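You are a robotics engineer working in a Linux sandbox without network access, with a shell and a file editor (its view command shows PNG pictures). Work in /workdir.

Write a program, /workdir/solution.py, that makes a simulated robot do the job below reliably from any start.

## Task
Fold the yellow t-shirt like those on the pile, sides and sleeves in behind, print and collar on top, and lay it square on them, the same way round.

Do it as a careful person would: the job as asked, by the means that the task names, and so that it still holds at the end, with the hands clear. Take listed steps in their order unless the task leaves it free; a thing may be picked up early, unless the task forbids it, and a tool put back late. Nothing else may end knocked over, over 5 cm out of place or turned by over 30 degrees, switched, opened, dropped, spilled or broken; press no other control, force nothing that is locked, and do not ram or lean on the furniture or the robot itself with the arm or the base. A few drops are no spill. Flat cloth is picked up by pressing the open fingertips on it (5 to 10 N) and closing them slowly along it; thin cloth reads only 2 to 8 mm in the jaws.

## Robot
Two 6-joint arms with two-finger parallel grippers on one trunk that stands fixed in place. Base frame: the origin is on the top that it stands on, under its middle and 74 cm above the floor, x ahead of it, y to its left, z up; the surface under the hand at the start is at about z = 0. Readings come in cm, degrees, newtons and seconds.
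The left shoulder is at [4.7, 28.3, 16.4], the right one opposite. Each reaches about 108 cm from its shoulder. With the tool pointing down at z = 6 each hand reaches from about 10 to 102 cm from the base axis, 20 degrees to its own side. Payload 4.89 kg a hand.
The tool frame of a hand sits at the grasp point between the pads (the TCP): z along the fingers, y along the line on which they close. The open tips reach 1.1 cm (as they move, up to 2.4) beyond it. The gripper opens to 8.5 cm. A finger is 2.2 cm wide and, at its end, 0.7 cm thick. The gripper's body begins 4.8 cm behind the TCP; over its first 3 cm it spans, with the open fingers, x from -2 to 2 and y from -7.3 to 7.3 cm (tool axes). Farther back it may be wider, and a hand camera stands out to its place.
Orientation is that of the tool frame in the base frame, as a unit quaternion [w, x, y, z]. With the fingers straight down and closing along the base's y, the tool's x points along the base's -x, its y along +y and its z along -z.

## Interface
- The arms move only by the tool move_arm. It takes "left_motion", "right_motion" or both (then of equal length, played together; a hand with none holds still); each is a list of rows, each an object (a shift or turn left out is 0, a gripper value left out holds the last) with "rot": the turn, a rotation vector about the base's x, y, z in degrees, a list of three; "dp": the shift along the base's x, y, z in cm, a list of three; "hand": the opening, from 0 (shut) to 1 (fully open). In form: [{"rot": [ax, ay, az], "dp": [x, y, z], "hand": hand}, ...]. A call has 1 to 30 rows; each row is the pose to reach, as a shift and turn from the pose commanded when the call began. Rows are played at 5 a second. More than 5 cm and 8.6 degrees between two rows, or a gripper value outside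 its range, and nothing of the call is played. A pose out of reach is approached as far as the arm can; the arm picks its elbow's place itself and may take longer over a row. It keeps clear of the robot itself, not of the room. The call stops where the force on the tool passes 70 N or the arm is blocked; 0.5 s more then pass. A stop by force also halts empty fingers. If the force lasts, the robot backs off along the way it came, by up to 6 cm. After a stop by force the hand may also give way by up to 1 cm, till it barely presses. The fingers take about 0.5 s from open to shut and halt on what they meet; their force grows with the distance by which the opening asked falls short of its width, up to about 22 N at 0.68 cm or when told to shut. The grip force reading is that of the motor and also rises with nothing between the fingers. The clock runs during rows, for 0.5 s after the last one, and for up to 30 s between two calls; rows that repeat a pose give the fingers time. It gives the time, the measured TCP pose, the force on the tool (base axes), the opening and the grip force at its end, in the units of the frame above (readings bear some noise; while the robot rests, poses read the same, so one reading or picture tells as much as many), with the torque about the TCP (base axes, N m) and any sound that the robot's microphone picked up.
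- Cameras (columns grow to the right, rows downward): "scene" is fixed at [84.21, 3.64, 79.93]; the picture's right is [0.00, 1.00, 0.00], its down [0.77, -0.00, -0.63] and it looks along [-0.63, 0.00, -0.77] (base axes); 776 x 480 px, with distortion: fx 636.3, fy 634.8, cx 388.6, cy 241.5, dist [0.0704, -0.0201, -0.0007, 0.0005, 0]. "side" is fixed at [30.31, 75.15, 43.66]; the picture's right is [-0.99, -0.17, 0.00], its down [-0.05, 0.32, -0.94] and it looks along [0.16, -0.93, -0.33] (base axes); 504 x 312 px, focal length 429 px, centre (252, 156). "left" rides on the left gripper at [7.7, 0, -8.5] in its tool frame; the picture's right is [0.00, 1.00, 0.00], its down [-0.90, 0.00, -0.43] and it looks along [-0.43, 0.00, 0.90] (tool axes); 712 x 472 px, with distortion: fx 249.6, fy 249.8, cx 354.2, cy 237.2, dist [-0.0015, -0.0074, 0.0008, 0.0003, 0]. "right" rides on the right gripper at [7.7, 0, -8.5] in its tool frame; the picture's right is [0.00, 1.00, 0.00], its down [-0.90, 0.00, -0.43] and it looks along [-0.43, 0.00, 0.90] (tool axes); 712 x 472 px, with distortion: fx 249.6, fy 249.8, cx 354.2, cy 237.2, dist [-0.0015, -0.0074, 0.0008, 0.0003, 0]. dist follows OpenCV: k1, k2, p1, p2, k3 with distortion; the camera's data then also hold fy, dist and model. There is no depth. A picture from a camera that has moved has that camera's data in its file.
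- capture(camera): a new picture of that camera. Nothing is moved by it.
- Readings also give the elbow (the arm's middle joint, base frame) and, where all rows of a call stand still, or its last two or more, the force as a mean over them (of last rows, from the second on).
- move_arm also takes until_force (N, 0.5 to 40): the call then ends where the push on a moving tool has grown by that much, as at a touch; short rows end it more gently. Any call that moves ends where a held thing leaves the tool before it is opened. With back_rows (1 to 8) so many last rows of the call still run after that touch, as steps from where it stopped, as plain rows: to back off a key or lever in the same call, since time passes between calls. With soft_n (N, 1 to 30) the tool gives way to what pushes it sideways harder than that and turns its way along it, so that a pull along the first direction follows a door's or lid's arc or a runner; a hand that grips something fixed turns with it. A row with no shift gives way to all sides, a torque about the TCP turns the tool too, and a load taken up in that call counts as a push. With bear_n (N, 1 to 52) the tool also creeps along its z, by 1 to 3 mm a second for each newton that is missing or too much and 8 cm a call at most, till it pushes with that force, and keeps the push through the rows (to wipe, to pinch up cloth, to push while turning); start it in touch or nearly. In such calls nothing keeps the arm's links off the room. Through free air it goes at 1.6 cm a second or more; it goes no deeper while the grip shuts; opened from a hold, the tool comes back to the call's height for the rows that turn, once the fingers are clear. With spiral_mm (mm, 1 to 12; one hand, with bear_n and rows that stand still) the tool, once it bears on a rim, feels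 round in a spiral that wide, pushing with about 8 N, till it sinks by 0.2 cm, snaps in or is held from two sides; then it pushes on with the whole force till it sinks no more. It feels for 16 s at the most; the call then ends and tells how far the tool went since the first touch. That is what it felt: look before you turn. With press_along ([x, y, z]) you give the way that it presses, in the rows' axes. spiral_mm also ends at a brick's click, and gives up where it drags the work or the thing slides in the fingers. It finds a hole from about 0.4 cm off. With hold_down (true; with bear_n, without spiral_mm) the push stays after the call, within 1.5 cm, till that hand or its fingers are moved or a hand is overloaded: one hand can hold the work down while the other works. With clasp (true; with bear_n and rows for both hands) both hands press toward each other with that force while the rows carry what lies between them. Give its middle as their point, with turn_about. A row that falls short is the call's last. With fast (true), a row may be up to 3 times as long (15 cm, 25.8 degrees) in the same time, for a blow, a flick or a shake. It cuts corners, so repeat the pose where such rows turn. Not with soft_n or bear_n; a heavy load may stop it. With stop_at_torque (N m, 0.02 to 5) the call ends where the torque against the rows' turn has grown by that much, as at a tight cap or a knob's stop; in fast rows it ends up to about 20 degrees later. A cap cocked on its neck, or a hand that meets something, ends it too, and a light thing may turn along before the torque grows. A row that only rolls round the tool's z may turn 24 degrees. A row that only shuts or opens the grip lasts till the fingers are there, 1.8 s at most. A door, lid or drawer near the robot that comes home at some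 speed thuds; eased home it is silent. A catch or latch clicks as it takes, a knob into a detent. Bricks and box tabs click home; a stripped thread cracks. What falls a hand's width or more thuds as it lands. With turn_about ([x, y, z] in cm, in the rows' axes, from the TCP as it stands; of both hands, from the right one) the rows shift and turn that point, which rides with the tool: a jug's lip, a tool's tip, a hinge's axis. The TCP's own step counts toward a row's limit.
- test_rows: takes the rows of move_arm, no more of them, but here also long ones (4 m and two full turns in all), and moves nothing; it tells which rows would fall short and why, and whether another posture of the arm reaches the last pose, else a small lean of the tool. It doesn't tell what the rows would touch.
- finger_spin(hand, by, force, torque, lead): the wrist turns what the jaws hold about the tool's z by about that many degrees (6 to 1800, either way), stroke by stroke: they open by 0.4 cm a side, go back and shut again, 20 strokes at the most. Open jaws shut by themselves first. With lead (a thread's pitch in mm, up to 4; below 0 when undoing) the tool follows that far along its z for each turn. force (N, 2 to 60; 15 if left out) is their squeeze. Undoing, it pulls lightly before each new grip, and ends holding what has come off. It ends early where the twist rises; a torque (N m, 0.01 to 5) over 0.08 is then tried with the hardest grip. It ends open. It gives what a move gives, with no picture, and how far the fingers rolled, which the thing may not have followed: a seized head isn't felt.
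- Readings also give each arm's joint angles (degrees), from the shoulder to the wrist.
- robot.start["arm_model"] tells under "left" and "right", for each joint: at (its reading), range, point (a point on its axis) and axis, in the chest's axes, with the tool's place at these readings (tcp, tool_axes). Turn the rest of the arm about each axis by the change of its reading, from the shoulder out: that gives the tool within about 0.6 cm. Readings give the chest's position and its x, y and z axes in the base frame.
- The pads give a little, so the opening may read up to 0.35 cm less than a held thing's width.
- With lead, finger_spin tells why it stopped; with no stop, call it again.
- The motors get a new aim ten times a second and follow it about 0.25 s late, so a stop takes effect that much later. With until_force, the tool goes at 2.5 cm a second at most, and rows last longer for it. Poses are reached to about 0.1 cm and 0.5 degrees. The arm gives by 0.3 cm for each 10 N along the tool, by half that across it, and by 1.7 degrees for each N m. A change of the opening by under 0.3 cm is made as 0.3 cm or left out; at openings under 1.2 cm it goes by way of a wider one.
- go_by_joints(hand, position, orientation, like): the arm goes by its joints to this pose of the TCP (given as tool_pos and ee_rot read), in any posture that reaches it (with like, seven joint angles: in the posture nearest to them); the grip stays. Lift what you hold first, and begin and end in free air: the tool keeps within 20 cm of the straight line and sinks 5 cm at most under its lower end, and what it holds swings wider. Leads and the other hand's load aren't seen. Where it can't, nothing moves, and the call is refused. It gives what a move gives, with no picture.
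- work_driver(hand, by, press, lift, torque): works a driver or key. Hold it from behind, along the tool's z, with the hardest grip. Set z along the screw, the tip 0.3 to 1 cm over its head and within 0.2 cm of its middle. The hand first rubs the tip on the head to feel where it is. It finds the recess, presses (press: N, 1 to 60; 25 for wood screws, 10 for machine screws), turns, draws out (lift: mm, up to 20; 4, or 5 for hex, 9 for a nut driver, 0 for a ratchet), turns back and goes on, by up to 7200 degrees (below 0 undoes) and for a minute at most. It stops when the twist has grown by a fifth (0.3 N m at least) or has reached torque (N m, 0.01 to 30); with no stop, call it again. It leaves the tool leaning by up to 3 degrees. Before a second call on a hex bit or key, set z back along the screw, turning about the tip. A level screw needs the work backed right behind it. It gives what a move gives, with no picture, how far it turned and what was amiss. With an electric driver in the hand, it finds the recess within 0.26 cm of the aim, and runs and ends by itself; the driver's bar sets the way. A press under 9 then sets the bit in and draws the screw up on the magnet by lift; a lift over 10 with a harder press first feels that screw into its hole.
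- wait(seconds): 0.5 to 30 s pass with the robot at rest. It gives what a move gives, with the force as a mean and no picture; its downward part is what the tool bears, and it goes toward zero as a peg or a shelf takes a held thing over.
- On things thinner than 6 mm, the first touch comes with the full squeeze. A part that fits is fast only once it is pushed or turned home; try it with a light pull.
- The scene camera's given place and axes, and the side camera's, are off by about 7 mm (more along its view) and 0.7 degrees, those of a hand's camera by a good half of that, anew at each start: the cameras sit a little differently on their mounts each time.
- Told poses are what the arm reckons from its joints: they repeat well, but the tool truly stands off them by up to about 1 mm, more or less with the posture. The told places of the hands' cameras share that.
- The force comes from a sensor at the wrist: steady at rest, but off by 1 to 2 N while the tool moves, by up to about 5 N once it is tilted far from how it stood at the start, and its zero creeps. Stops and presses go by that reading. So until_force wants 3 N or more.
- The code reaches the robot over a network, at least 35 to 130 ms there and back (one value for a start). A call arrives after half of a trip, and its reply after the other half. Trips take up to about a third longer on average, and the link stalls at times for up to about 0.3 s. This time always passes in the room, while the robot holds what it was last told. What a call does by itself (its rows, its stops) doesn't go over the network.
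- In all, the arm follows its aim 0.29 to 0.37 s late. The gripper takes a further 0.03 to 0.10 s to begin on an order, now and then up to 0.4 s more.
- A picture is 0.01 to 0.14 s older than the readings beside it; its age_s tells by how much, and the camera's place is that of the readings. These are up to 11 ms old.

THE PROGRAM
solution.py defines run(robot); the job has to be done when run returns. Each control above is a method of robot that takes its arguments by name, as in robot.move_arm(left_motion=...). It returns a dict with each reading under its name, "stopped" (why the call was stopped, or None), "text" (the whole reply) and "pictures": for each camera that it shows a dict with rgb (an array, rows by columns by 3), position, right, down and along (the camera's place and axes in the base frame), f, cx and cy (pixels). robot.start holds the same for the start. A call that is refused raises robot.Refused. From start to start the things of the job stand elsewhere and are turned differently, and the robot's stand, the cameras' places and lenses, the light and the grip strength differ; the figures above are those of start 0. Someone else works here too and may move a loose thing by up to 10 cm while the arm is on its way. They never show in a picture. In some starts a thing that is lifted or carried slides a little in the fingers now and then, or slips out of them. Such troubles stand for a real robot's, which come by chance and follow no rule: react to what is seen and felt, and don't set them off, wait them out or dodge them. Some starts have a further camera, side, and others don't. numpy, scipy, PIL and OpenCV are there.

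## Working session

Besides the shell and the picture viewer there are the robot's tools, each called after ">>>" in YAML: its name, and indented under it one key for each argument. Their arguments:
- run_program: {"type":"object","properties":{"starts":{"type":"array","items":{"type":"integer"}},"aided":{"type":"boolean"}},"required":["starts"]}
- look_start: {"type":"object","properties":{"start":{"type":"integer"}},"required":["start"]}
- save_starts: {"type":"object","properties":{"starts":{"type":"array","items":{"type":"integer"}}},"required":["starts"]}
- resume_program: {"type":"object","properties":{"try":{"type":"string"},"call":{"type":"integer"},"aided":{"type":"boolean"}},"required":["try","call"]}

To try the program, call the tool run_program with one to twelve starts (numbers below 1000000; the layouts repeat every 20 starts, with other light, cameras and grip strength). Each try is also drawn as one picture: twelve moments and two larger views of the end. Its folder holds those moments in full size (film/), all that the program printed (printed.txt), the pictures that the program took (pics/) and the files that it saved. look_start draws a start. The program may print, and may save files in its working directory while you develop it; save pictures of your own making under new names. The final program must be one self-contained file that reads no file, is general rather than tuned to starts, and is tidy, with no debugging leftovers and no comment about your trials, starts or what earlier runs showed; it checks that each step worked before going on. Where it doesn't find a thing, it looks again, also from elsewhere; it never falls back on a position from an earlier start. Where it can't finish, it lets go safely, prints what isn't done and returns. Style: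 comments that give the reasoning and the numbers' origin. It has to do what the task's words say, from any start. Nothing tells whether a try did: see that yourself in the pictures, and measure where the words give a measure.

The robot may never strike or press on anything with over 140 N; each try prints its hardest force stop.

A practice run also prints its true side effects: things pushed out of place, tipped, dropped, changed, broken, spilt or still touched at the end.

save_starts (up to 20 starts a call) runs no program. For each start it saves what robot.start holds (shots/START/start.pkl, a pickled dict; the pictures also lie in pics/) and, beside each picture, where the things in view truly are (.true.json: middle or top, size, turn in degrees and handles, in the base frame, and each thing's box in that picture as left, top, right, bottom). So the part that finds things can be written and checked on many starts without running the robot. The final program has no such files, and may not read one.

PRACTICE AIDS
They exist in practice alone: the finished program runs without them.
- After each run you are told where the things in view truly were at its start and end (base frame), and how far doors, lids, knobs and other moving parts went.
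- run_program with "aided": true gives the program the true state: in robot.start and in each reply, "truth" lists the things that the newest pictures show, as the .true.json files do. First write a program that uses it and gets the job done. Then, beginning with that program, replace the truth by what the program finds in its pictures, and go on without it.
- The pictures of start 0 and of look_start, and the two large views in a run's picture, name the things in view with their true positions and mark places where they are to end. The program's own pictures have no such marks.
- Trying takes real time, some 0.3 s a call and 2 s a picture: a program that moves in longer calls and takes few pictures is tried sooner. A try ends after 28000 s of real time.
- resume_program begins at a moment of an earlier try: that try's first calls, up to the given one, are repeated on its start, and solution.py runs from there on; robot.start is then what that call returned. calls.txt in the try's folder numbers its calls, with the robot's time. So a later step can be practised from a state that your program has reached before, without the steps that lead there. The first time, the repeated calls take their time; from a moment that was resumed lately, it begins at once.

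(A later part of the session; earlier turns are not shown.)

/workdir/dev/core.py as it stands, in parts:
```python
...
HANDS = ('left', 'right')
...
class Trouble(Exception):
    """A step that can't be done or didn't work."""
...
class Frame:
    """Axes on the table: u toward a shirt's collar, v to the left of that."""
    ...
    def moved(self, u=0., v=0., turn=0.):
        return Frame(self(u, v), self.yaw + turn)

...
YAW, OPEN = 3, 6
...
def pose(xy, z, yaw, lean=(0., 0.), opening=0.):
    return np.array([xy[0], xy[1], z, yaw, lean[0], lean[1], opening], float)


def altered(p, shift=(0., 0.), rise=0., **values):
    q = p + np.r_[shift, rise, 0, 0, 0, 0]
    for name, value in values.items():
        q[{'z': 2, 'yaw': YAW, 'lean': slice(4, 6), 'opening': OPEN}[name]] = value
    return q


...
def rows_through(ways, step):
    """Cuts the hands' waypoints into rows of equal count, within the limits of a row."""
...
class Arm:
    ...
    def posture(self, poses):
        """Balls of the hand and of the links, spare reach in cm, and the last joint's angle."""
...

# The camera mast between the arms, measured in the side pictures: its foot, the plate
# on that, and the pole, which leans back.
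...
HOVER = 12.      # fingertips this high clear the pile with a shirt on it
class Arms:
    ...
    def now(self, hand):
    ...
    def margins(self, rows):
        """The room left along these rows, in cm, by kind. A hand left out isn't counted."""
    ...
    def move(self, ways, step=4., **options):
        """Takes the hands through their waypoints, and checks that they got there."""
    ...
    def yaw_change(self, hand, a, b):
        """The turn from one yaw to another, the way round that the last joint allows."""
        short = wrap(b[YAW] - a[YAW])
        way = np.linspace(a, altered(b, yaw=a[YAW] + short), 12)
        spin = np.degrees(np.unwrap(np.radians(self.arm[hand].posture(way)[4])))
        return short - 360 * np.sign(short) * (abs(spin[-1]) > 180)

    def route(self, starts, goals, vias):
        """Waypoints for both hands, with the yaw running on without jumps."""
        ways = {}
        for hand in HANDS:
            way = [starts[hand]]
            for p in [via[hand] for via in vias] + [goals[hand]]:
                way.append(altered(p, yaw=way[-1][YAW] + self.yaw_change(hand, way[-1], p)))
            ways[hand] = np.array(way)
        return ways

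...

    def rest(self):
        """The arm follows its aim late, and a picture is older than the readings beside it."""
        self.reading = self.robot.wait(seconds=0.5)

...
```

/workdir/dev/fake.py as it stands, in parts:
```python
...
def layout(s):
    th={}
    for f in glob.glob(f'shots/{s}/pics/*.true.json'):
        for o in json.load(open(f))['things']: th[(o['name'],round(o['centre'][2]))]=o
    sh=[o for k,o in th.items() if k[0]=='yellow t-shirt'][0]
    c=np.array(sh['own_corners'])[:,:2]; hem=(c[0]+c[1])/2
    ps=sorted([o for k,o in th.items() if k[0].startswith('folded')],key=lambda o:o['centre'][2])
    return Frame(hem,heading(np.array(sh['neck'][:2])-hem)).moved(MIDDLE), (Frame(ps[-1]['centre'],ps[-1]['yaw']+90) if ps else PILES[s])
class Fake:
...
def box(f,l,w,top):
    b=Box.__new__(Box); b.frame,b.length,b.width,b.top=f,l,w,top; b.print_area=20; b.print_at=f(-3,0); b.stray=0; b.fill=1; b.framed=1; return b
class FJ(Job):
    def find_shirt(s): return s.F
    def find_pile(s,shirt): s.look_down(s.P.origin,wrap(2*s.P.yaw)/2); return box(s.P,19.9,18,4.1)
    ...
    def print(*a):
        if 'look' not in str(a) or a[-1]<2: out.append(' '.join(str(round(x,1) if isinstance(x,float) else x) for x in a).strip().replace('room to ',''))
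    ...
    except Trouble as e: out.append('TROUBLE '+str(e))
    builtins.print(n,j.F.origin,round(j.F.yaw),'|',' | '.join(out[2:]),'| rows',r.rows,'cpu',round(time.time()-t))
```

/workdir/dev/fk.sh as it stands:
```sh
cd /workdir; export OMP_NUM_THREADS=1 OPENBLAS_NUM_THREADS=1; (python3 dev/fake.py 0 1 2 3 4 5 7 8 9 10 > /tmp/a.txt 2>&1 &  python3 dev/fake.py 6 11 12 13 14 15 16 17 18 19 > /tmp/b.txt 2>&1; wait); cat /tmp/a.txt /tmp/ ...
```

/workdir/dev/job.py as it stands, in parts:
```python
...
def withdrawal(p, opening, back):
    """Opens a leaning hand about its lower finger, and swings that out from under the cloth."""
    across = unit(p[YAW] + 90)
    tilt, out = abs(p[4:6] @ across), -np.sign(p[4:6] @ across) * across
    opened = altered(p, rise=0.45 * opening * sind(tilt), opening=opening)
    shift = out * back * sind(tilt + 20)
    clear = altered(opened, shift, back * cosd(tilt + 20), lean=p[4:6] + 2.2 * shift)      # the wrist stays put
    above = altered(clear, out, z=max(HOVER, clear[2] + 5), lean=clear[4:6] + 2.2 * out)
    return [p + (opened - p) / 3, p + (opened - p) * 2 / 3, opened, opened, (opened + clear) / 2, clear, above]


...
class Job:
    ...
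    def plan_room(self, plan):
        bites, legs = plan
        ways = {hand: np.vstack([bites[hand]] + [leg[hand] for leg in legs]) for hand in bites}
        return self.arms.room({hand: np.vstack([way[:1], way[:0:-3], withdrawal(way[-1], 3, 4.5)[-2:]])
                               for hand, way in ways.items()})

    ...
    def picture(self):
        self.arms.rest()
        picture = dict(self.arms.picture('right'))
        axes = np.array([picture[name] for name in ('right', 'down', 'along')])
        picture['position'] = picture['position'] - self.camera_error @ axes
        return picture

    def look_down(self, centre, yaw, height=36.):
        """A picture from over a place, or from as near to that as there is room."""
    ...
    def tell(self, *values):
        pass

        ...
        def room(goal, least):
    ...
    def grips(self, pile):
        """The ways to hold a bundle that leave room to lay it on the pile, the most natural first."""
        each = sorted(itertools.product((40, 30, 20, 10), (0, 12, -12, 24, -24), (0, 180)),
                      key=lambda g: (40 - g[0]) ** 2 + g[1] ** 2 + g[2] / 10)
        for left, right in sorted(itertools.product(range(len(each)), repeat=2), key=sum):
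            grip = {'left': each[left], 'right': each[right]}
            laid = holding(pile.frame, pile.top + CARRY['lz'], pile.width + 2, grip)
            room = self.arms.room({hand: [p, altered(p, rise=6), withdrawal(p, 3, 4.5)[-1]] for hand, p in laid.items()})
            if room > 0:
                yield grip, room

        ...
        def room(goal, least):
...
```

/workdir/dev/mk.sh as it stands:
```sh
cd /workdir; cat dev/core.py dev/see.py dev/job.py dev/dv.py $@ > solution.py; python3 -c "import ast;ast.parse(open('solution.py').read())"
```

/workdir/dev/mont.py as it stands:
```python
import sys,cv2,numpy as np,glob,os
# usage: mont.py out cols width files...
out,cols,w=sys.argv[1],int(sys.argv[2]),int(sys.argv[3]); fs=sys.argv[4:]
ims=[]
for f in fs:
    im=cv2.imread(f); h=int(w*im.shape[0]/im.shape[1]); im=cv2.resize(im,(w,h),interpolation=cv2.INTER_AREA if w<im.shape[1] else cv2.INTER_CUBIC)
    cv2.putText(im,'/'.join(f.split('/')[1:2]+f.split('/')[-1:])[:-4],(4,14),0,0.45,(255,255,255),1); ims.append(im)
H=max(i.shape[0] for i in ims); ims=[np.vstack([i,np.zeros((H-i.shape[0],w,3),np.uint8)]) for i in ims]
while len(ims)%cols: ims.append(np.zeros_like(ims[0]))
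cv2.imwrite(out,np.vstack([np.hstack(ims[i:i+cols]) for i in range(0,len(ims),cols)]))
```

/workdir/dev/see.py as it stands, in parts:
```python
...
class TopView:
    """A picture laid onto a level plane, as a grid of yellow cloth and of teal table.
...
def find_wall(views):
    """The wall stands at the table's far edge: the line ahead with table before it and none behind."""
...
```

View /workdir/pics/m.png

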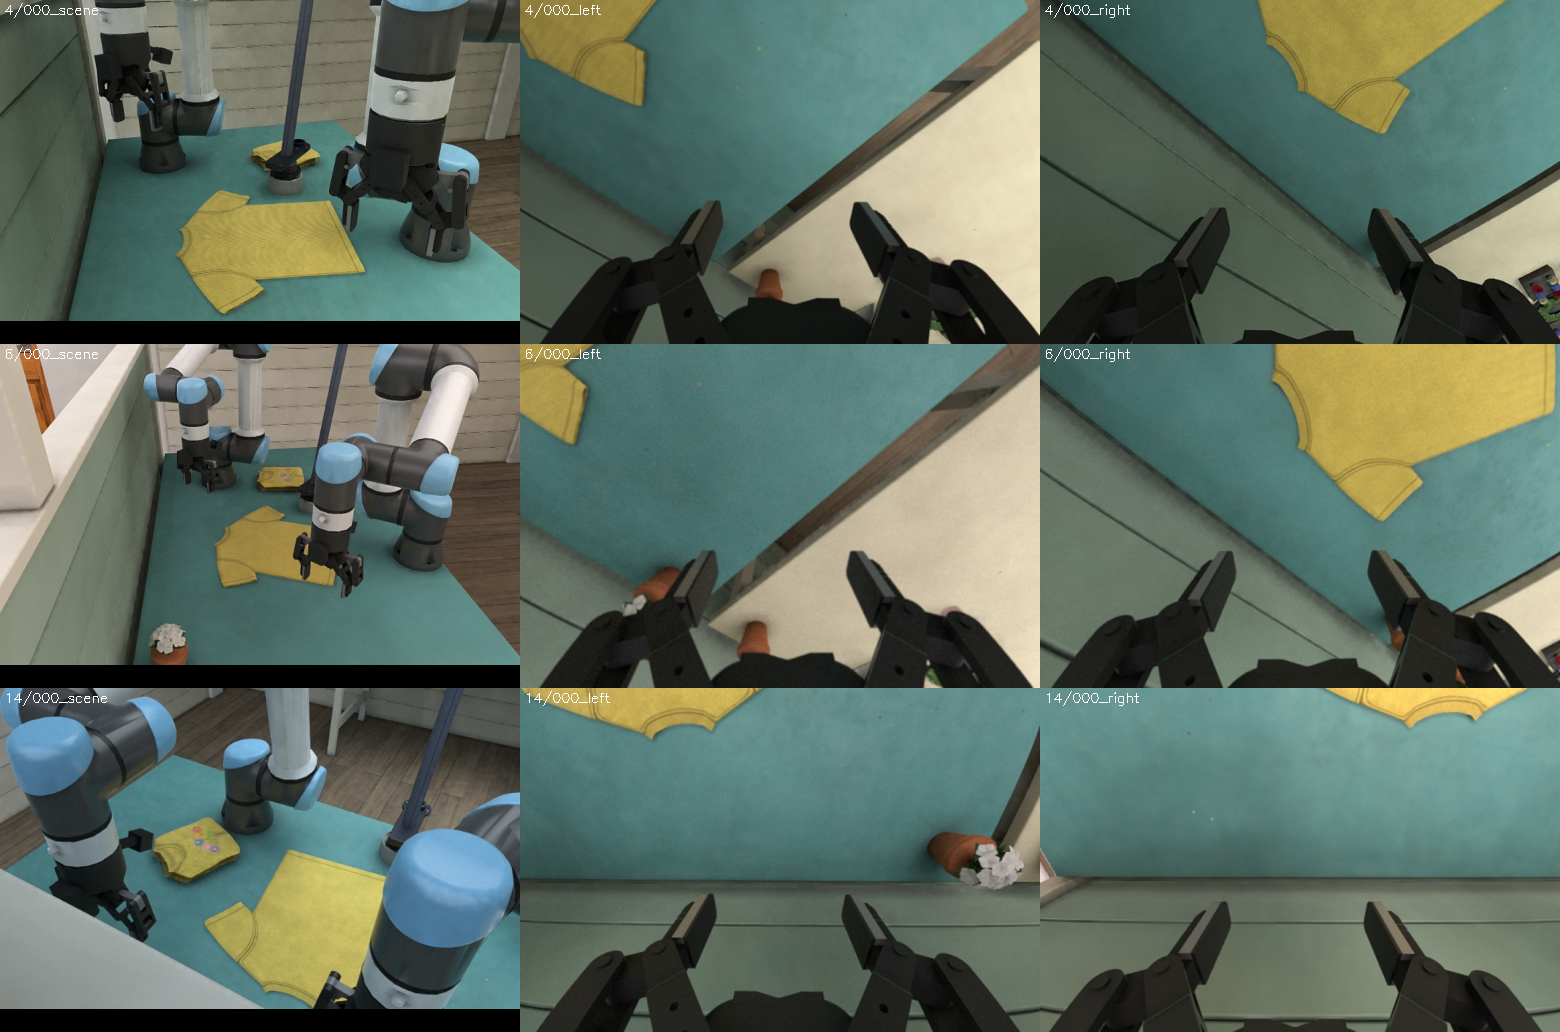

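```bash
cd /workdir; cp -r dev dev_bak1; python3 - <<'E'
import re
s=open('dev/core.py').read()
a=s.index('    def route(self, starts, goals, vias):'); b=s.index('    def rest(self):')
new='''    def run_on(self, stops):
        """Waypoints for each hand through these stops, with the yaw running on without jumps."""
        ways = {hand: [stops[0][hand]] for hand in stops[0]}
        for stop in stops[1:]:
            for hand, way in ways.items():
                way.append(altered(stop[hand], yaw=way[-1][YAW] + self.yaw_change(hand, way[-1], stop[hand])))
        return {hand: np.array(way) for hand, way in ways.items()}

    def travel(self, goals):
        """Goes through free air: up, across and down to the goals."""
        ends = [np.array([altered(p, z=max(p[2], HOVER)) for p in poses])
                for poses in ([self.now(hand) for hand in HANDS], [goals[hand] for hand in HANDS])]
        need = min(1.5, *(self.room(dict(zip(HANDS, end))) - 0.3 for end in ends))

        def free(a, b):
            return self.room(rows_through(self.run_on([dict(zip(HANDS, a)), dict(zip(HANDS, b))]), 4.)) >= need

        def nearby(poses):
            poses = poses + self.dice.normal(0, [12, 12, 8, 25, 10, 10, 0], (2, 7)) * self.dice.random((2, 1))
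            poses[:, 2] = np.clip(poses[:, 2], 16, 50)
            poses[:, 4:6] *= self.dice.uniform(0.5, 1)
            return poses

        ways = self.run_on([dict(zip(HANDS, stop)) for stop in find_way(*ends, nearby, free, self.dice)])
        self.move({hand: np.vstack([way, altered(way[-1], z=goals[hand][2])]) for hand, way in ways.items()}, step=4.5)

'''
s=s[:a]+new+s[b:]
s=s.replace('''# The camera mast between''','''def find_way(start, goal, nearby, free, dice):
    """Grows a tree of free legs from each end, at random, till the two can be joined."""
    if free(start, goal):
        return [start, goal]
    trees = [[start]], [[goal]]
    for trial in range(4000):
        mine, theirs = trees[trial % 2], trees[1 - trial % 2]
        branch = mine[dice.integers(len(mine))]
        target = theirs[dice.integers(len(theirs))][-1]
        stop = nearby(branch[-1] + dice.choice([0, 0, 0.3, 0.6]) * (target - branch[-1]))
        if not free(branch[-1], stop):
            continue
        mine.append(branch + [stop])
        other = min(theirs, key=lambda b: np.linalg.norm(b[-1] - stop))
        if free(stop, other[-1]):
            way = (mine[-1] + other[::-1])[::1 - 2 * (trial % 2)]
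            short = [0]
            while short[-1] < len(way) - 1:      # leaves out the stops that aren't needed
                short.append(next(k for k in range(len(way) - 1, 0, -1)
                                  if k == short[-1] + 1 or free(way[short[-1]], way[k])))
            return [way[k] for k in short]
    raise Trouble('no free way for the arms')


# The camera mast between''')
open('dev/core.py','w').write(s)
s=open('dev/job.py').read()
s=s.replace('''    above = altered(clear, out, z=max(HOVER, clear[2] + 5), lean=clear[4:6] + 2.2 * out)
    return [p + (opened - p) / 3, p + (opened - p) * 2 / 3, opened, opened, (opened + clear) / 2, clear, above]''',
'''    upright = altered(clear, out, 2., lean=clear[4:6] - across * (clear[4:6] @ across) * UPRIGHT)
    return [p + (opened - p) / 3, p + (opened - p) * 2 / 3, opened, opened, (opened + clear) / 2, clear, upright, upright,
            altered(upright, z=max(HOVER, upright[2] + 3))]


UPRIGHT = 1.''')
s=s.replace("withdrawal(way[-1], 3, 4.5)[-2:]","withdrawal(way[-1], 3, 4.5)[-4:]")
s=s.replace("[p, altered(p, rise=6), withdrawal(p, 3, 4.5)[-1]]","[p, altered(p, rise=6), *withdrawal(p, 3, 4.5)[-2:]]")
open('dev/job.py','w').write(s)
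E
sed -i 's/print(n,j.F.origin/print(n,j.F.origin/' dev/fake.py; time sh dev/fk.sh; cat dev/g2.py | tail -60
```

```text
Traceback (most recent call last):
  File "/workdir/dev/fake.py", line 44, in <module>
    try: j.do()
         ~~~~^^
  File "<string>", line 450, in do
  File "<string>", line 434, in lay_on_pile
  File "<string>", line 250, in see_pile
  File "<string>", line 180, in face_collar
  File "<string>", line 177, in fit
AttributeError: 'Box' object has no attribute 'print'
6 [28.7  4.1] -68 | TROUBLE no room to fold | rows 87 cpu 8
Traceback (most recent call last):
  File "/workdir/dev/fake.py", line 44, in <module>
    try: j.do()
         ~~~~^^
  File "<string>", line 450, in do
  File "<string>", line 434, in lay_on_pile
  File "<string>", line 250, in see_pile
  File "<string>", line 180, in face_collar
  File "<string>", line 177, in fit
AttributeError: 'Box' object has no attribute 'print'


def edge_of(B, L, W, name):
    """edge middle and inward direction, length across"""
    return {'fold': (B(0, 0), B.u, L), 'right': (B(L / 2, -W / 2), B.v, W), 'left': (B(L / 2, W / 2), -B.v, W)}[name]
def scoop_plan(B, L, W, V):
    e, d, span = edge_of(B, L, W, V['edge']); t = V['ptilt']; w = V['w']; yaw = B.yaw + V['cyaw']
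    if V['edge'] == 'fold': hb = bite(B(0, 7.3), B.u, B.yaw - 90, 3.2); lean = -B.v * 25 - B.u * 10
    else: hb = bite(B(0, -6.5), B.u, B.yaw - 90, 3.2); lean = B.u * 25 - B.v * 15
    up = altered(hb[1], B.u * V['hfwd'], z=V['hz'], lean=lean)
    def at(depth, w):   # lower fingertip this far under the edge
        short = 1.3 * (w / JAWS) ** 3
        return pose(e + d * (depth + w / 2 * cosd(t) + short * sind(t)), 0.15 + (w / 2 + 0.7) * sind(t) - short * cosd(t), yaw, d * t, w)
    return hb, up, [altered(at(-4, w), rise=6), at(-3, w), at(V['depth'], w)], [at(V['depth'], x) for x in np.linspace(w, 0.6, 6)[1:]]
def scoop(A, B, L, W, V):
    hb, up, way, shut = scoop_plan(B, L, W, V)
    A.travel({'right': way[0], 'left': altered(hb[0], rise=5)})
    pinch(A, {'left': hb}, travel=False)
    A.move({'left': [up, up], 'right': way[:2]}, step=2); A.picture('right')
    A.move({'right': way[2]}, step=1.5); A.picture('right')
    A.move({'right': shut + [altered(shut[-1], opening=0)] * 2}); A.picture('right'); A.picture('side')
    A.move({'left': [altered(up, opening=2.5)] * 2 + [altered(up, B.v * 2, rise=6, opening=2.5), altered(up, B.v * 14, z=22, opening=2.5)]})
def hang_plan(p, B, L, W, G, top, V, held):
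    e, d, span = edge_of(B, L, W, V['edge']); R = span - held; H = R + top + 3
    lift = [pose(p[:2] + d * R * 0.6 * (1 - cosd(a)), p[2] + (H - p[2]) * sind(a), p[YAW], p[4:6] * (1 - a / 90)) for a in np.linspace(0, 90, 11)[1:]]
    ge, gd, _ = edge_of(G, L, W, {'fold': 'fold', 'right': 'left', 'left': 'right'}[V['edge']])
    yaw = p[YAW] + wrap(G.yaw - B.yaw) + (-180 if V['edge'] == 'fold' else 0)
    a0, a1 = span + V['over'], held + V['end']
    lay = [pose(ge + gd * (a0 + (a1 - a0) * sind(a)), top + V['lz'] + (R + V['dz'] - V['lz']) * cosd(a), yaw, gd * V['ltilt'] * a / 90) for a in np.linspace(0, 90, 17)]
    return lift, [altered(lift[-1], (lay[0][:2] - lift[-1][:2]) * t, yaw=p[YAW] + (yaw - p[YAW]) * t) for t in (0.33, 0.66, 1)], lay
def hang(A, B, L, W, G, V, held):
    lift, carry, lay = hang_plan(A.now('right'), B, L, W, G, 4.1, V, held)
    A.move({'right': lift}); A.picture('side'); A.picture('right')
    if V['diag']: A.move({'right': [lift[-1]] * 20})
    for p in carry: A.move({'right': p}, step=3)
    A.picture('side'); A.move({'right': lay[:10]}, step=2.5); A.picture('side'); A.move({'right': lay[10:]}, step=2.5); A.picture('side'); A.picture('right')
    let_go(A, ['right'], 3.2, V['back'])
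BASE.update(edge='fold', mode='pinch', cyaw=90, w=7.5, depth=4.5, hz=6, hfwd=0.5, over=2, end=0, lz=1.2, dz=-1, ltilt=35, diag=0, back=4.5)
VARS = [dict(ptilt=20, pins=3.5, diag=1), dict(ptilt=30, pins=5.5, diag=1), dict(mode='scoop', ptilt=55, hz=3, depth=3.5, w=8.3, back=6),
        dict(mode='scoop', ptilt=55, hz=4, depth=3.5, w=8.3, back=6, over=4), dict(mode='scoop', ptilt=45, depth=2.5, back=5, hz=3, w=8.3), dict(mode='scoop', ptilt=60, depth=4.5, hz=3.5, w=8.3, back=7),
        dict(edge='right', cyaw=0, ptilt=30, pins=4.5, ltilt=50), dict(edge='right', cyaw=0, ptilt=20, pins=5.5, over=5, ltilt=50), dict(edge='left', cyaw=0, ptilt=30, pins=4.5, first=-1, over=5),
        dict(edge='right', cyaw=0, mode='scoop', ptilt=55, hz=4, w=8.3, depth=4, back=7, ltilt=60), dict(edge='right', cyaw=0, mode='scoop', ptilt=55, depth=3, back=6, hz=5.5, w=8.3, over=5, ltilt=50), dict(ptilt=40, pins=5, over=5)]
real	0m10.589s
user	0m11.501s
sys	0m0.194s
```

```bash
cd /workdir; sed -i 's/b.print_at=f(-3,0);/b.print=f(np.array([-3.,-3,-3]),np.array([-4.,0,4]));/' dev/fake.py; time sh dev/fk.sh; cat > dev/p1.py <<'E'
def run(robot):
    try:
        job = Job(robot); start = robot.start['pictures']
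        job.arms.wall = find_wall([TopView(start[hand], (30, 0), 80, 0., 0.8) for hand in HANDS]); print(job.arms.wall)
        shirt = job.find_shirt()
        job.arms.pile = job.find_pile(shirt); job.tell('pile', job.arms.pile.frame)
        print([(o['name'], o['centre'], o.get('yaw')) for o in job.arms.truth])
        job.look_down(job.arms.pile.frame.origin, 0, 56.); job.arms.picture('scene')
    except Exception: print(traceback.format_exc()[-900:])
E
sh dev/mk.sh dev/p1.py
```

```text
0 [39.1  5.6] 12 | fold 3.4 | goal [39.1  5.6] 12.4 | lay the shirt on the pile 7.2 | grip {'left': (40, 0, 0), 'right': (40, 0, 0)} | turn the shirt over 2.0 | goal [48.  9.] -30.0 | spin the shirt 2.0 | flip room 2.4 | carry the shirt 7.7 | rows 708 cpu 1
1 [36.8 14.2] 1 | fold 2.2 | goal [39.8  8.2] 8.7 | lay the shirt on the pile 8.7 | grip {'left': (40, 0, 0), 'right': (40, 0, 0)} | turn the shirt over 2.0 | goal [48.  9.] -10.0 | spin the shirt 2.0 | flip room 2.4 | carry the shirt 8.3 | rows 751 cpu 1
2 [46.8 -4.6] 9 | fold 3.4 | goal [46.8 -4.6] 9.4 | lay the shirt on the pile 6.0 | grip {'left': (40, 0, 0), 'right': (40, 0, 0)} | turn the shirt over 2.0 | goal [48. -3.] -20.0 | spin the shirt 2.0 | flip room 2.4 | carry the shirt 6.5 | rows 706 cpu 2
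3 [32.8 -5.9] 2 | fold 2.3 | goal [38.8 -5.9] 2.5 | lay the shirt on the pile 2.2 | grip {'left': (30, 12, 180), 'right': (30, 0, 0)} | turn the shirt over 2.0 | goal [42. -6.] 40.0 | spin the shirt 2.0 | flip room 2.4 | carry the shirt 2.1 | rows 791 cpu 2
4 [24.9  7.2] -53 | TROUBLE no room to fold | rows 92 cpu 19
5 [43.9 11.2] -2 | fold 2.3 | goal [43.9 11.2] -1.9 | lay the shirt on the pile 2.3 | grip {'left': (40, 0, 180), 'right': (40, 0, 0)} | turn the shirt over 2.0 | goal [48. 12.] 20.0 | spin the shirt 2.0 | flip room 2.1 | carry the shirt 2.6 | rows 734 cpu 1
7 [38.  11.8] 1 | fold 2.3 | goal [41.   8.8] 9.1 | lay the shirt on the pile 8.0 | grip {'left': (40, 0, 0), 'right': (40, 0, 0)} | turn the shirt over 2.0 | goal [51.  9.] 0.0 | spin the shirt 2.0 | flip room 2.4 | carry the shirt 8.3 | rows 758 cpu 1
8 [37.8  1.9] 8 | fold 2.4 | goal [40.8  1.9] 0.4 | lay the shirt on the pile 3.5 | grip {'left': (40, 12, 180), 'right': (40, 0, 0)} | turn the shirt over 2.0 | goal [51.  0.] 40.0 | spin the shirt 2.0 | flip room 2.4 | carry the shirt 2.0 | rows 777 cpu 1
9 [31.5 -5.4] 8 | fold 2.0 | goal [37.5 -8.4] -24.2 | lay the shirt on the pile 2.2 | grip {'left': (30, 0, 180), 'right': (40, 0, 0)} | turn the shirt over 2.0 | goal [42. -9.] 40.0 | spin the shirt 2.0 | flip room 2.2 | carry the shirt 2.7 | rows 790 cpu 2
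10 [41.6  3.7] 20 | fold 3.4 | goal [41.6  3.7] 20.2 | lay the shirt on the pile 6.1 | grip {'left': (40, -12, 0), 'right': (40, 0, 0)} | turn the shirt over 2.0 | goal [48.  6.] -20.0 | spin the shirt 2.0 | flip room 2.4 | carry the shirt 6.5 | rows 713 cpu 1
6 [28.7  4.1] -68 | TROUBLE no room to fold | rows 87 cpu 8
11 [30.  -2.7] -8 | fold 2.2 | goal [39.  -2.7] 0.2 | lay the shirt on the pile 8.7 | grip {'left': (40, 0, 0), 'right': (40, 0, 0)} | turn the shirt over 2.0 | goal [45. -3.] -10.0 | spin the shirt 2.0 | flip room 2.1 | carry the shirt 8.3 | rows 760 cpu 1
12 [40.2  9.5] -15 | fold 2.3 | goal [43.2  9.5] 0.6 | lay the shirt on the pile 2.0 | grip {'left': (40, 0, 0), 'right': (10, 24, 0)} | turn the shirt over 2.0 | goal [51.  9.] -40.0 | spin the shirt 2.0 | flip room 2.1 | carry the shirt 2.6 | rows 764 cpu 4
13 [32.1 -3.2] -7 | fold 2.4 | goal [38.1  2.8] -6.6 | lay the shirt on the pile 4.0 | grip {'left': (40, 0, 180), 'right': (40, 0, 0)} | turn the shirt over 2.0 | goal [45. -3.] 0.0 | spin the shirt 2.0 | flip room 2.2 | carry the shirt 2.8 | rows 791 cpu 1
14 [30.6 -8.4] 7 | fold 2.4 | goal [39.6 -5.4] 6.8 | lay the shirt on the pile 2.0 | grip {'left': (20, 12, 180), 'right': (40, 12, 0)} | turn the shirt over 2.0 | goal [45. -3.] 10.0 | spin the shirt 2.0 | flip room 2.1 | carry the shirt 2.1 | rows 794 cpu 2
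15 [35.7 -1.4] 1 | fold 2.3 | goal [38.7 -1.4] 8.7 | lay the shirt on the pile 5.2 | grip {'left': (40, 0, 0), 'right': (40, 0, 0)} | turn the shirt over 2.0 | goal [48.  0.] -10.0 | spin the shirt 2.0 | flip room 2.4 | carry the shirt 5.6 | rows 758 cpu 1
16 [34.9 -6.6] -2 | fold 2.4 | goal [37.9 -3.6] 5.8 | lay the shirt on the pile 3.5 | grip {'left': (40, 12, 180), 'right': (40, 0, 0)} | turn the shirt over 2.0 | goal [48. -3.] 30.0 | spin the shirt 2.0 | flip room 2.4 | carry the shirt 2.1 | rows 789 cpu 1
17 [35.8  1.5] -12 | fold 2.1 | goal [38.8  1.5] -4.4 | lay the shirt on the pile 2.4 | grip {'left': (40, 0, 180), 'right': (40, 0, 0)} | turn the shirt over 2.0 | goal [48.  0.] 20.0 | spin the shirt 2.0 | flip room 2.4 | carry the shirt 2.9 | rows 787 cpu 1
18 [38.8 -4. ] -23 | fold 2.3 | goal [38.8 -4. ] -23.2 | lay the shirt on the pile 1.5 | grip {'left': (40, 12, 180), 'right': (40, 0, 0)} | turn the shirt over 1.4 | goal [45. -9.] 20.0 | spin the shirt 2.0 | flip room 2.1 | carry the shirt 1.9 | rows 746 cpu 24
19 [43.2 -3.5] -9 | fold 3.4 | goal [43.2 -3.5] -9.0 | lay the shirt on the pile 2.8 | grip {'left': (40, 0, 0), 'right': (40, 0, 0)} | turn the shirt over 2.0 | goal [51. -6.] 40.0 | spin the shirt 2.0 | flip room 2.4 | carry the shirt 3.2 | rows 714 cpu 1
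real	0m44.102s
user	1m14.144s
sys	0m0.239s
```

>>> run_program:
  starts: [4,6,14]
  aided: true

```text
start 4: the program ran to its end; ended at 15 s after 16 calls; force stops 0; side effects: none; picture: runs/022_start4/film.png
truly, at the start (base frame, cm): yellow t-shirt middle [25.2, 6.8, 0.2], its own corners (two of the hem, then the upper outer ends) [[0.8, 14.1, 0.2], [24.8, 32.3, 0.3], [49.6, 12.7, 0.3], [12.9, -15.1, 0.3]], the middle of its top edge [36.0, -7.5, 0.2], 100% lying open; silk primula pot middle [82.6, 20.4, 6.5], turned -135.0 degrees
truly, at the end (base frame, cm): yellow t-shirt middle [25.2, 6.8, 0.2], its own corners (two of the hem, then the upper outer ends) [[0.8, 14.1, 0.2], [24.8, 32.3, 0.3], [49.6, 12.7, 0.3], [12.9, -15.1, 0.3]], the middle of its top edge [36.0, -7.5, 0.2], 100% lying open; folded yellow t-shirt middle [-16.3, -8.8, 3.0], turned -116.0 degrees

start 6: the program ran to its end; ended at 10 s after 13 calls; force stops 0; side effects: none; picture: runs/022_start6/film.png
truly, at the start (base frame, cm): yellow t-shirt middle [28.9, 3.7, 0.2], its own corners (two of the hem, then the upper outer ends) [[7.2, 17.0, 0.2], [35.1, 28.3, 0.3], [54.0, 3.0, 0.3], [11.4, -14.4, 0.3]], the middle of its top edge [35.7, -13.0, 0.2], 100% lying open; silk primula pot middle [82.6, 13.3, 6.5], turned -135.0 degrees
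truly, at the end (base frame, cm): yellow t-shirt middle [28.9, 3.7, 0.2], its own corners (two of the hem, then the upper outer ends) [[7.2, 17.0, 0.2], [35.1, 28.3, 0.3], [54.0, 3.0, 0.3], [11.4, -14.4, 0.3]], the middle of its top edge [35.7, -13.0, 0.2], 100% lying open; folded yellow t-shirt middle [-8.8, -21.0, 3.0], turned -145.0 degrees

start 14: the program ran to its end; ended at 9 s after 13 calls; force stops 0; side effects: none; picture: runs/022_start14/film.png
truly, at the start (base frame, cm): yellow t-shirt middle [31.1, -8.3, 0.2], its own corners (two of the hem, then the upper outer ends) [[12.5, -25.7, 0.2], [9.0, 4.2, 0.3], [38.4, 15.7, 0.3], [43.8, -30.0, 0.3]], the middle of its top edge [49.0, -6.2, 0.2], 100% lying open; silk primula pot middle [69.0, 42.8, 6.5], turned -90.0 degrees
truly, at the end (base frame, cm): yellow t-shirt middle [31.1, -8.3, 0.2], its own corners (two of the hem, then the upper outer ends) [[12.5, -25.7, 0.2], [9.0, 4.2, 0.3], [38.4, 15.7, 0.3], [43.8, -30.0, 0.3]], the middle of its top edge [49.0, -6.2, 0.2], 100% lying open; folded yellow t-shirt middle [25.9, -45.5, 3.0], turned -116.0 degrees
```

```bash
cd /workdir; cat runs/022_start*/log.txt | grep -v "room to look"; python3 dev/mont.py pics/m.png 2 700 $(ls runs/022_start4/pics/*_right.png | tail -1) $(ls runs/022_start4/pics/*_scene.png | tail -1) $(ls runs/022_start6/pics/*_right.png | tail -1) $(ls runs/022_start6/pics/*_scene.png | tail -1)
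```

```text
(array([1., 0.]), 77.99999999999955)
   rough [30.46 -8.7 ] 6.2 0.61 0.08
   places [(1352, array([ 26.78, -44.92]))]
[4.1] travel | l [28.  36.  22.  -0.1] F[ 1.4 -0.5  0.7] w3.0 | r [ 32.9 -44.8  24.1  -0. ] F[ 0.1 -0.5  0.1] w8.51
   SEE box [ 25.57 -45.52] -26.35 18.35 16.63 0.33 0.95 1.0 15.84
      true pile [0.3 0.2 3. ] 0.35
      true pile [ 0.5 -0.7  1. ] -1.65
   SEE pile [ 25.57 -45.52] -26.35
      true pile [0.3 0.2 3. ] 0.35
      true pile [ 0.5 -0.7  1. ] -1.65
[('yellow t-shirt', [31.1, -8.3, 0.2], None), ('folded yellow t-shirt', [25.9, -45.5, 3.0], -116.0), ('folded yellow t-shirt', [25.7, -46.4, 1.0], -118.0)]
[7.5] travel | l [28.  36.  22.  -0.1] F[ 1.7 -0.8  1.2] w3.0 | r [ 31.6 -45.6  44.2   0.1] F[-0.7 -0.4  0.4] w8.51
(array([ 0.71, -0.71]), 52.89158723275364)
   rough [24.67  7.65] -52.61 0.92 0.01
   places [(461, array([-12.04, -12.98])), (250, array([-14.87,   0.55]))]
[6.7] travel | l [28. 36. 22.  0.] F[ 0.8 -0.2  0. ] w3.01 | r [-16.4  -8.7  24.1 135.1] F[ 0.4  1.3 -0.6] w8.51
   SEE box [-16.01  -9.54] -27.02 18.63 16.81 0.36 0.95 1.0 14.48
      true pile [-0.6  0.5  3. ] 1.02
      true pile [0.1 0.2 1. ] -0.98
[9.5] travel | l [28.  36.  22.  -0.1] F[ 0.3 -0.3 -0.1] w3.01 | r [-21.   -6.4  24.1 147.5] F[ 1.2  0.6 -0.4] w8.51
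   SEE box [-16.07  -9.34] -26.7 18.51 16.86 0.28 0.95 1.0 15.12
      true pile [-0.5  0.4  3. ] 0.7
      true pile [0.3 0.1 1. ] -1.3
   SEE pile [-16.07  -9.34] -26.7
      true pile [-0.5  0.4  3. ] 0.7
      true pile [0.3 0.1 1. ] -1.3
[('yellow t-shirt', [25.2, 6.8, 0.2], None), ('folded yellow t-shirt', [-16.3, -8.8, 3.0], -116.0), ('folded yellow t-shirt', [-15.8, -9.4, 1.0], -118.0)]
[14.1] travel | l [28.1 35.9 22.  -0.1] F[ 0.  -0.3 -0.3] w3.01 | r [ -20.4  -13.7   44.2 -135.2] F[-0.1  0.4 -0.5] w8.51
(array([ 0.71, -0.71]), 57.98275605729677)
   rough [28.78  4.1 ] -67.89 0.66 0.0
   places [(1443, array([ -7.63, -19.36]))]
[4.9] travel | l [28. 36. 22. -0.] F[0.3 0.2 0.2] w3.04 | r [ -1.5 -19.4  24.1  -0. ] F[ 0.3  0.4 -0.2] w8.51
   SEE box [ -8.99 -20.98] 34.75 16.58 18.09 0.31 0.95 1.0 15.12
      true pile [ 0.1 -0.1  3. ] -89.75
      true pile [-0.5 -0.5  1. ] -92.75
   SEE pile [ -8.99 -20.98] -55.25
      true pile [0.1 0.1 3. ] 0.25
      true pile [ 0.5 -0.5  1. ] -2.75
[('yellow t-shirt', [28.9, 3.7, 0.2], None), ('folded yellow t-shirt', [-8.8, -21.0, 3.0], -145.0), ('folded yellow t-shirt', [-9.1, -21.7, 1.0], -148.0)]
[8.5] travel | l [28.  36.  22.1 -0.1] F[ 0.4 -0.2  0.2] w3.04 | r [ -2.9 -21.   44.1   0. ] F[ 0.1  0.  -0.6] w8.51
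```

View /workdir/pics/m.png

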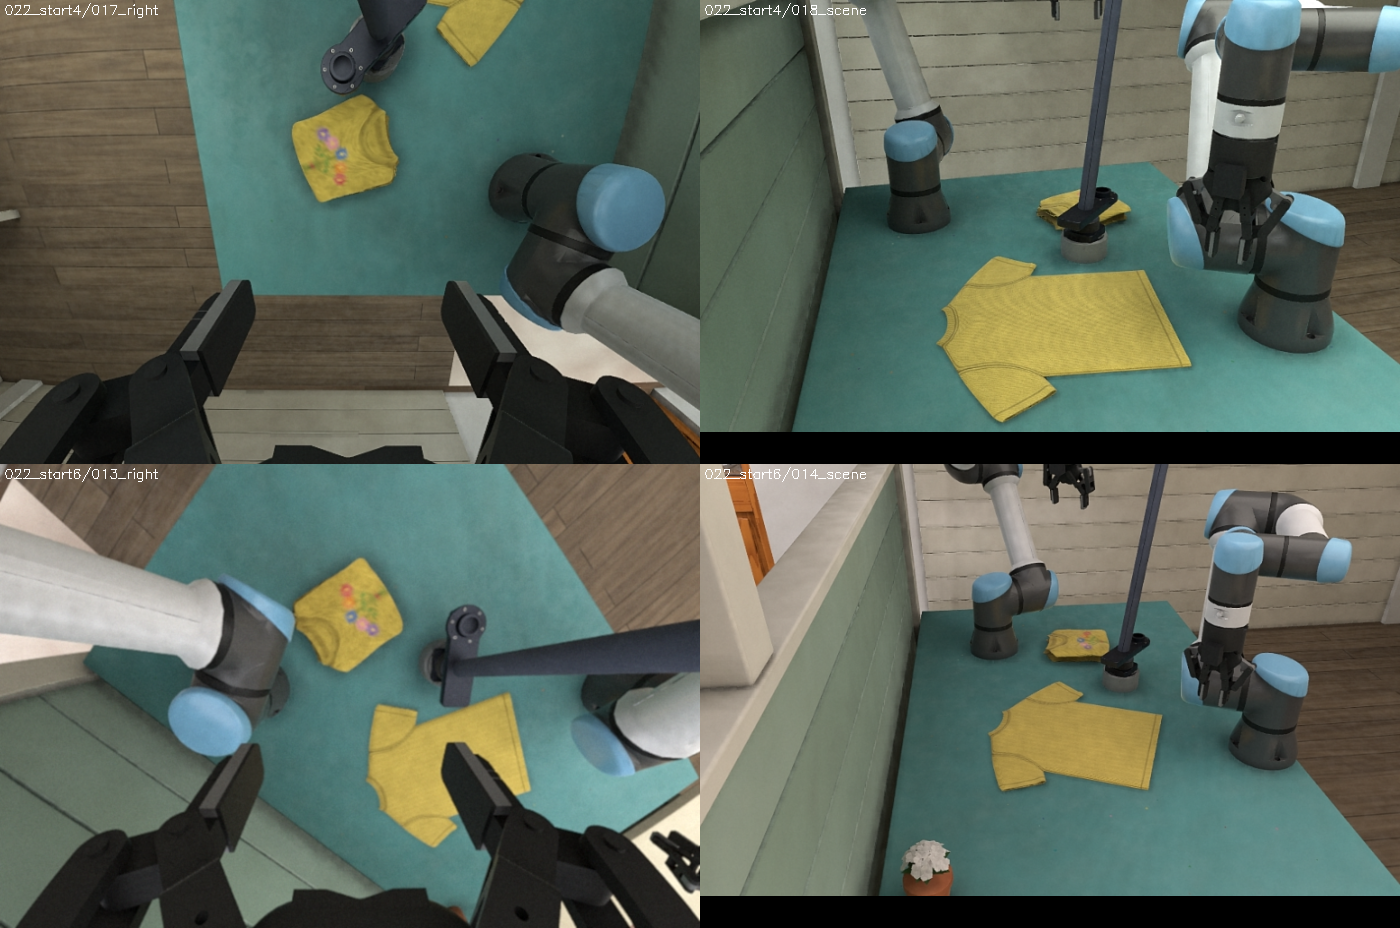

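```bash
cd /workdir; cat > dev/piles.py <<'E'
PILES={4:Frame((-16.3,-8.8),-26),6:Frame((-8.8,-21),-55),14:Frame((25.9,-45.5),-26)}
E
cat > dev/t15.py <<'E'
import sys; sys.argv=sys.argv[:1]+sys.argv[1:]
exec(open('dev/fake.py').read().split("if __name__")[0])
def mk(n):
    r=Fake(n); j=FJ(r); j.F,j.P=layout(n); st=r.start['pictures']
    j.arms.wall=find_wall([TopView(st[h],(30,0),80,0.,0.8) for h in HANDS]); j.arms.pile=box(j.P,18.2,16.6,4.1); return j
def hp(P,phi,off,inw,back,tw,z=5.3,r=5.5):
    F=P.moved(turn=phi)   # the hand is on F's +v side
    return pose(F(off,r),z,F.yaw+tw,-inw*F.v-back*F.u)
if __name__=='__main__':
  for n in map(int,sys.argv[1:]):
    j=mk(n); A=j.arms; P=j.P
    for phi in (0,-45,-90,45,90,180):
        c={}
        for h,ph in (('left',phi),('right',phi+180)):
            c[h]=[]
            for g in itertools.product((50,40,30,20,10),(0,12,-12,24,-24,36,-36),(0,180)):
                p=hp(P,ph,0,*g); w=np.array([p,altered(p,rise=6),*withdrawal(p,3,4.5)[-4::2]])
                m=A.margins({h:w}); k=min(m,key=m.get)
                # which side of the mast the forearm passes
                links=A.arm[h].posture(w[:1])[1][0]
                i=np.argmin(abs(links[:,1])); side='F' if links[i,0]>-0.24*(links[i,2]-10) else 'B'
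                c[h].append((round(m[k],1),g,k,side,w))
            c[h].sort(key=lambda x:-x[0])
        for side in 'FB':
            L=[x for x in c['left'] if x[3]==side][:12]
            if not L: continue
            best=max(((round(min(a[0],b[0],A.room({'left':a[4],'right':b[4]})),1),a[:3],b[:3]) for a in L for b in c['right'][:20]),key=lambda x:x[0])
            print(n,phi,side,best)
E
python3 dev/t15.py 4 6 14
```

```text
4 0 F (-1.4, (-1.4, (50, -36, 0), 'left mast'), (8.1, (50, 12, 0), 'right wall'))
4 0 B (-1.1, (-1.1, (10, -36, 0), 'left mast'), (8.1, (50, 12, 0), 'right wall'))
4 -45 F (-1.3, (-1.0, (30, 36, 0), 'left mast'), (8.0, (50, -36, 0), 'right reach'))
4 -45 B (-2.7, (-2.7, (10, -24, 0), 'left mast'), (8.9, (50, -12, 0), 'right wall'))
4 -90 F (-6.2, (2.6, (30, 36, 0), 'left mast'), (9.7, (10, -36, 0), 'right mast'))
4 -90 B (-6.8, (-6.8, (10, -12, 0), 'left mast'), (10.0, (50, -36, 0), 'right mast'))
4 45 F (-1.1, (-1.1, (50, 36, 0), 'left mast'), (8.0, (10, 36, 0), 'right wall'))
4 45 B (1.2, (1.2, (50, -36, 0), 'left mast'), (8.0, (10, 36, 0), 'right wall'))
4 90 B (1.1, (5.4, (50, 36, 180), 'left table'), (1.1, (10, 0, 180), 'right wall'))
4 180 F (-3.1, (4.6, (10, -36, 0), 'left mast'), (-2.5, (10, -12, 0), 'right mast'))
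4 180 B (-3.7, (-1.1, (10, 36, 0), 'left mast'), (-3.7, (10, 24, 0), 'right mast'))
6 0 F (5.0, (6.3, (50, 36, 0), 'left mast'), (6.6, (50, 36, 0), 'right mast'))
6 0 B (-2.9, (-2.9, (10, -36, 0), 'left mast'), (10.1, (50, 24, 0), 'right wall'))
6 -45 F (0.3, (5.2, (50, 0, 0), 'left mast'), (6.0, (50, -36, 0), 'right reach'))
6 -90 F (3.2, (5.8, (10, -24, 0), 'left mast'), (7.6, (30, -36, 0), 'right mast'))
6 -90 B (-7.3, (-7.3, (40, 24, 0), 'left mast'), (8.9, (10, -24, 0), 'right wall'))
6 45 F (2.0, (2.0, (10, 36, 0), 'left mast'), (7.0, (10, 36, 0), 'right wall'))
6 45 B (-5.5, (-5.5, (30, -24, 0), 'left mast'), (7.0, (10, 36, 0), 'right wall'))
6 90 F (-3.2, (-3.2, (10, -12, 0), 'left mast'), (-2.5, (10, 0, 0), 'right own arm'))
6 90 B (-2.8, (-2.8, (50, -12, 0), 'left mast'), (-2.5, (10, 0, 0), 'right own arm'))
6 180 F (-5.4, (0.2, (10, 0, 0), 'left mast'), (5.5, (50, 12, 180), 'right mast'))
6 180 B (-5.1, (-5.1, (50, 24, 0), 'left mast'), (6.3, (40, 12, 180), 'right own arm'))
14 0 F (1.3, (6.3, (50, 0, 180), 'left wrist'), (9.1, (10, -36, 180), 'right own arm'))
14 -45 F (0.1, (8.6, (50, -24, 0), 'left mast'), (0.1, (10, -36, 0), 'right wrist'))
14 -90 F (1.1, (1.3, (20, -36, 0), 'left reach'), (1.1, (10, 36, 0), 'right reach'))
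14 45 F (2.4, (9.3, (20, 36, 180), 'left reach'), (14.8, (10, -36, 180), 'right own arm'))
14 90 F (-1.3, (6.4, (10, 36, 0), 'left mast'), (15.7, (40, -36, 180), 'right table'))
14 90 B (-9.8, (-8.9, (50, -36, 0), 'left reach'), (15.7, (40, -36, 180), 'right table'))
14 180 F (-5.5, (-5.5, (10, 12, 0), 'left reach'), (12.7, (50, 36, 0), 'right table'))
```

```bash
cd /workdir; grep -l "def scoop_plan" runs/*_start0/solution.py; for d in $(grep -l "def scoop_plan" runs/*_start0/solution.py); do grep -A4 "^VARS" $d | tail -5 | cut -c1-900; done; head -c 5000 dev/g2.py
```

```text
runs/014_start0/solution.py
VARS = [dict(ptilt=20, pins=3.5, diag=1), dict(ptilt=30, pins=5.5, diag=1), dict(mode='scoop', ptilt=55, hz=3, depth=3.5, w=8.3, back=6),
        dict(mode='scoop', ptilt=55, hz=4, depth=3.5, w=8.3, back=6, over=4), dict(mode='scoop', ptilt=45, depth=2.5, back=5, hz=3, w=8.3), dict(mode='scoop', ptilt=60, depth=4.5, hz=3.5, w=8.3, back=7),
        dict(edge='right', cyaw=0, ptilt=30, pins=4.5, ltilt=50), dict(edge='right', cyaw=0, ptilt=20, pins=5.5, over=5, ltilt=50), dict(edge='left', cyaw=0, ptilt=30, pins=4.5, first=-1, over=5),
        dict(edge='right', cyaw=0, mode='scoop', ptilt=55, hz=4, w=8.3, depth=4, back=7, ltilt=60), dict(edge='right', cyaw=0, mode='scoop', ptilt=55, depth=3, back=6, hz=5.5, w=8.3, over=5, ltilt=50), dict(ptilt=40, pins=5, over=5)]
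def main(robot):


def edge_of(B, L, W, name):
    """edge middle and inward direction, length across"""
    return {'fold': (B(0, 0), B.u, L), 'right': (B(L / 2, -W / 2), B.v, W), 'left': (B(L / 2, W / 2), -B.v, W)}[name]
def scoop_plan(B, L, W, V):
    e, d, span = edge_of(B, L, W, V['edge']); t = V['ptilt']; w = V['w']; yaw = B.yaw + V['cyaw']
    if V['edge'] == 'fold': hb = bite(B(0, 7.3), B.u, B.yaw - 90, 3.2); lean = -B.v * 25 - B.u * 10
    else: hb = bite(B(0, -6.5), B.u, B.yaw - 90, 3.2); lean = B.u * 25 - B.v * 15
    up = altered(hb[1], B.u * V['hfwd'], z=V['hz'], lean=lean)
    def at(depth, w):   # lower fingertip this far under the edge
        short = 1.3 * (w / JAWS) ** 3
        return pose(e + d * (depth + w / 2 * cosd(t) + short * sind(t)), 0.15 + (w / 2 + 0.7) * sind(t) - short * cosd(t), yaw, d * t, w)
    return hb, up, [altered(at(-4, w), rise=6), at(-3, w), at(V['depth'], w)], [at(V['depth'], x) for x in np.linspace(w, 0.6, 6)[1:]]
def scoop(A, B, L, W, V):
    hb, up, way, shut = scoop_plan(B, L, W, V)
    A.travel({'right': way[0], 'left': altered(hb[0], rise=5)})
    pinch(A, {'left': hb}, travel=False)
    A.move({'left': [up, up], 'right': way[:2]}, step=2); A.picture('right')
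    A.move({'right': way[2]}, step=1.5); A.picture('right')
    A.move({'right': shut + [altered(shut[-1], opening=0)] * 2}); A.picture('right'); A.picture('side')
    A.move({'left': [altered(up, opening=2.5)] * 2 + [altered(up, B.v * 2, rise=6, opening=2.5), altered(up, B.v * 14, z=22, opening=2.5)]})
def hang_plan(p, B, L, W, G, top, V, held):
    e, d, span = edge_of(B, L, W, V['edge']); R = span - held; H = R + top + 3
    lift = [pose(p[:2] + d * R * 0.6 * (1 - cosd(a)), p[2] + (H - p[2]) * sind(a), p[YAW], p[4:6] * (1 - a / 90)) for a in np.linspace(0, 90, 11)[1:]]
    ge, gd, _ = edge_of(G, L, W, {'fold': 'fold', 'right': 'left', 'left': 'right'}[V['edge']])
    yaw = p[YAW] + wrap(G.yaw - B.yaw) + (-180 if V['edge'] == 'fold' else 0)
    a0, a1 = span + V['over'], held + V['end']
    lay = [pose(ge + gd * (a0 + (a1 - a0) * sind(a)), top + V['lz'] + (R + V['dz'] - V['lz']) * cosd(a), yaw, gd * V['ltilt'] * a / 90) for a in np.linspace(0, 90, 17)]
    return lift, [altered(lift[-1], (lay[0][:2] - lift[-1][:2]) * t, yaw=p[YAW] + (yaw - p[YAW]) * t) for t in (0.33, 0.66, 1)], lay
def hang(A, B, L, W, G, V, held):
    lift, carry, lay = hang_plan(A.now('right'), B, L, W, G, 4.1, V, held)
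    A.move({'right': lift}); A.picture('side'); A.picture('right')
    if V['diag']: A.move({'right': [lift[-1]] * 20})
    for p in carry: A.move({'right': p}, step=3)
    A.picture('side'); A.move({'right': lay[:10]}, step=2.5); A.picture('side'); A.move({'right': lay[10:]}, step=2.5); A.picture('side'); A.picture('right')
    let_go(A, ['right'], 3.2, V['back'])
BASE.update(edge='fold', mode='pinch', cyaw=90, w=7.5, depth=4.5, hz=6, hfwd=0.5, over=2, end=0, lz=1.2, dz=-1, ltilt=35, diag=0, back=4.5)
VARS = [dict(ptilt=20, pins=3.5, diag=1), dict(ptilt=30, pins=5.5, diag=1), dict(mode='scoop', ptilt=55, hz=3, depth=3.5, w=8.3, back=6),
        dict(mode='scoop', ptilt=55, hz=4, depth=3.5, w=8.3, back=6, over=4), dict(mode='scoop', ptilt=45, depth=2.5, back=5, hz=3, w=8.3), dict(mode='scoop', ptilt=60, depth=4.5, hz=3.5, w=8.3, back=7),
        dict(edge='right', cyaw=0, ptilt=30, pins=4.5, ltilt=50), dict(edge='right', cyaw=0, ptilt=20, pins=5.5, over=5, ltilt=50), dict(edge='left', cyaw=0, ptilt=30, pins=4.5, first=-1, over=5),
        dict(edge='right', cyaw=0, mode='scoop', ptilt=55, hz=4, w=8.3, depth=4, back=7, ltilt=60), dict(edge='right', cyaw=0, mode='scoop', ptilt=55, depth=3, back=6, hz=5.5, w=8.3, over=5, ltilt=50), dict(ptilt=40, pins=5, over=5)]
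```

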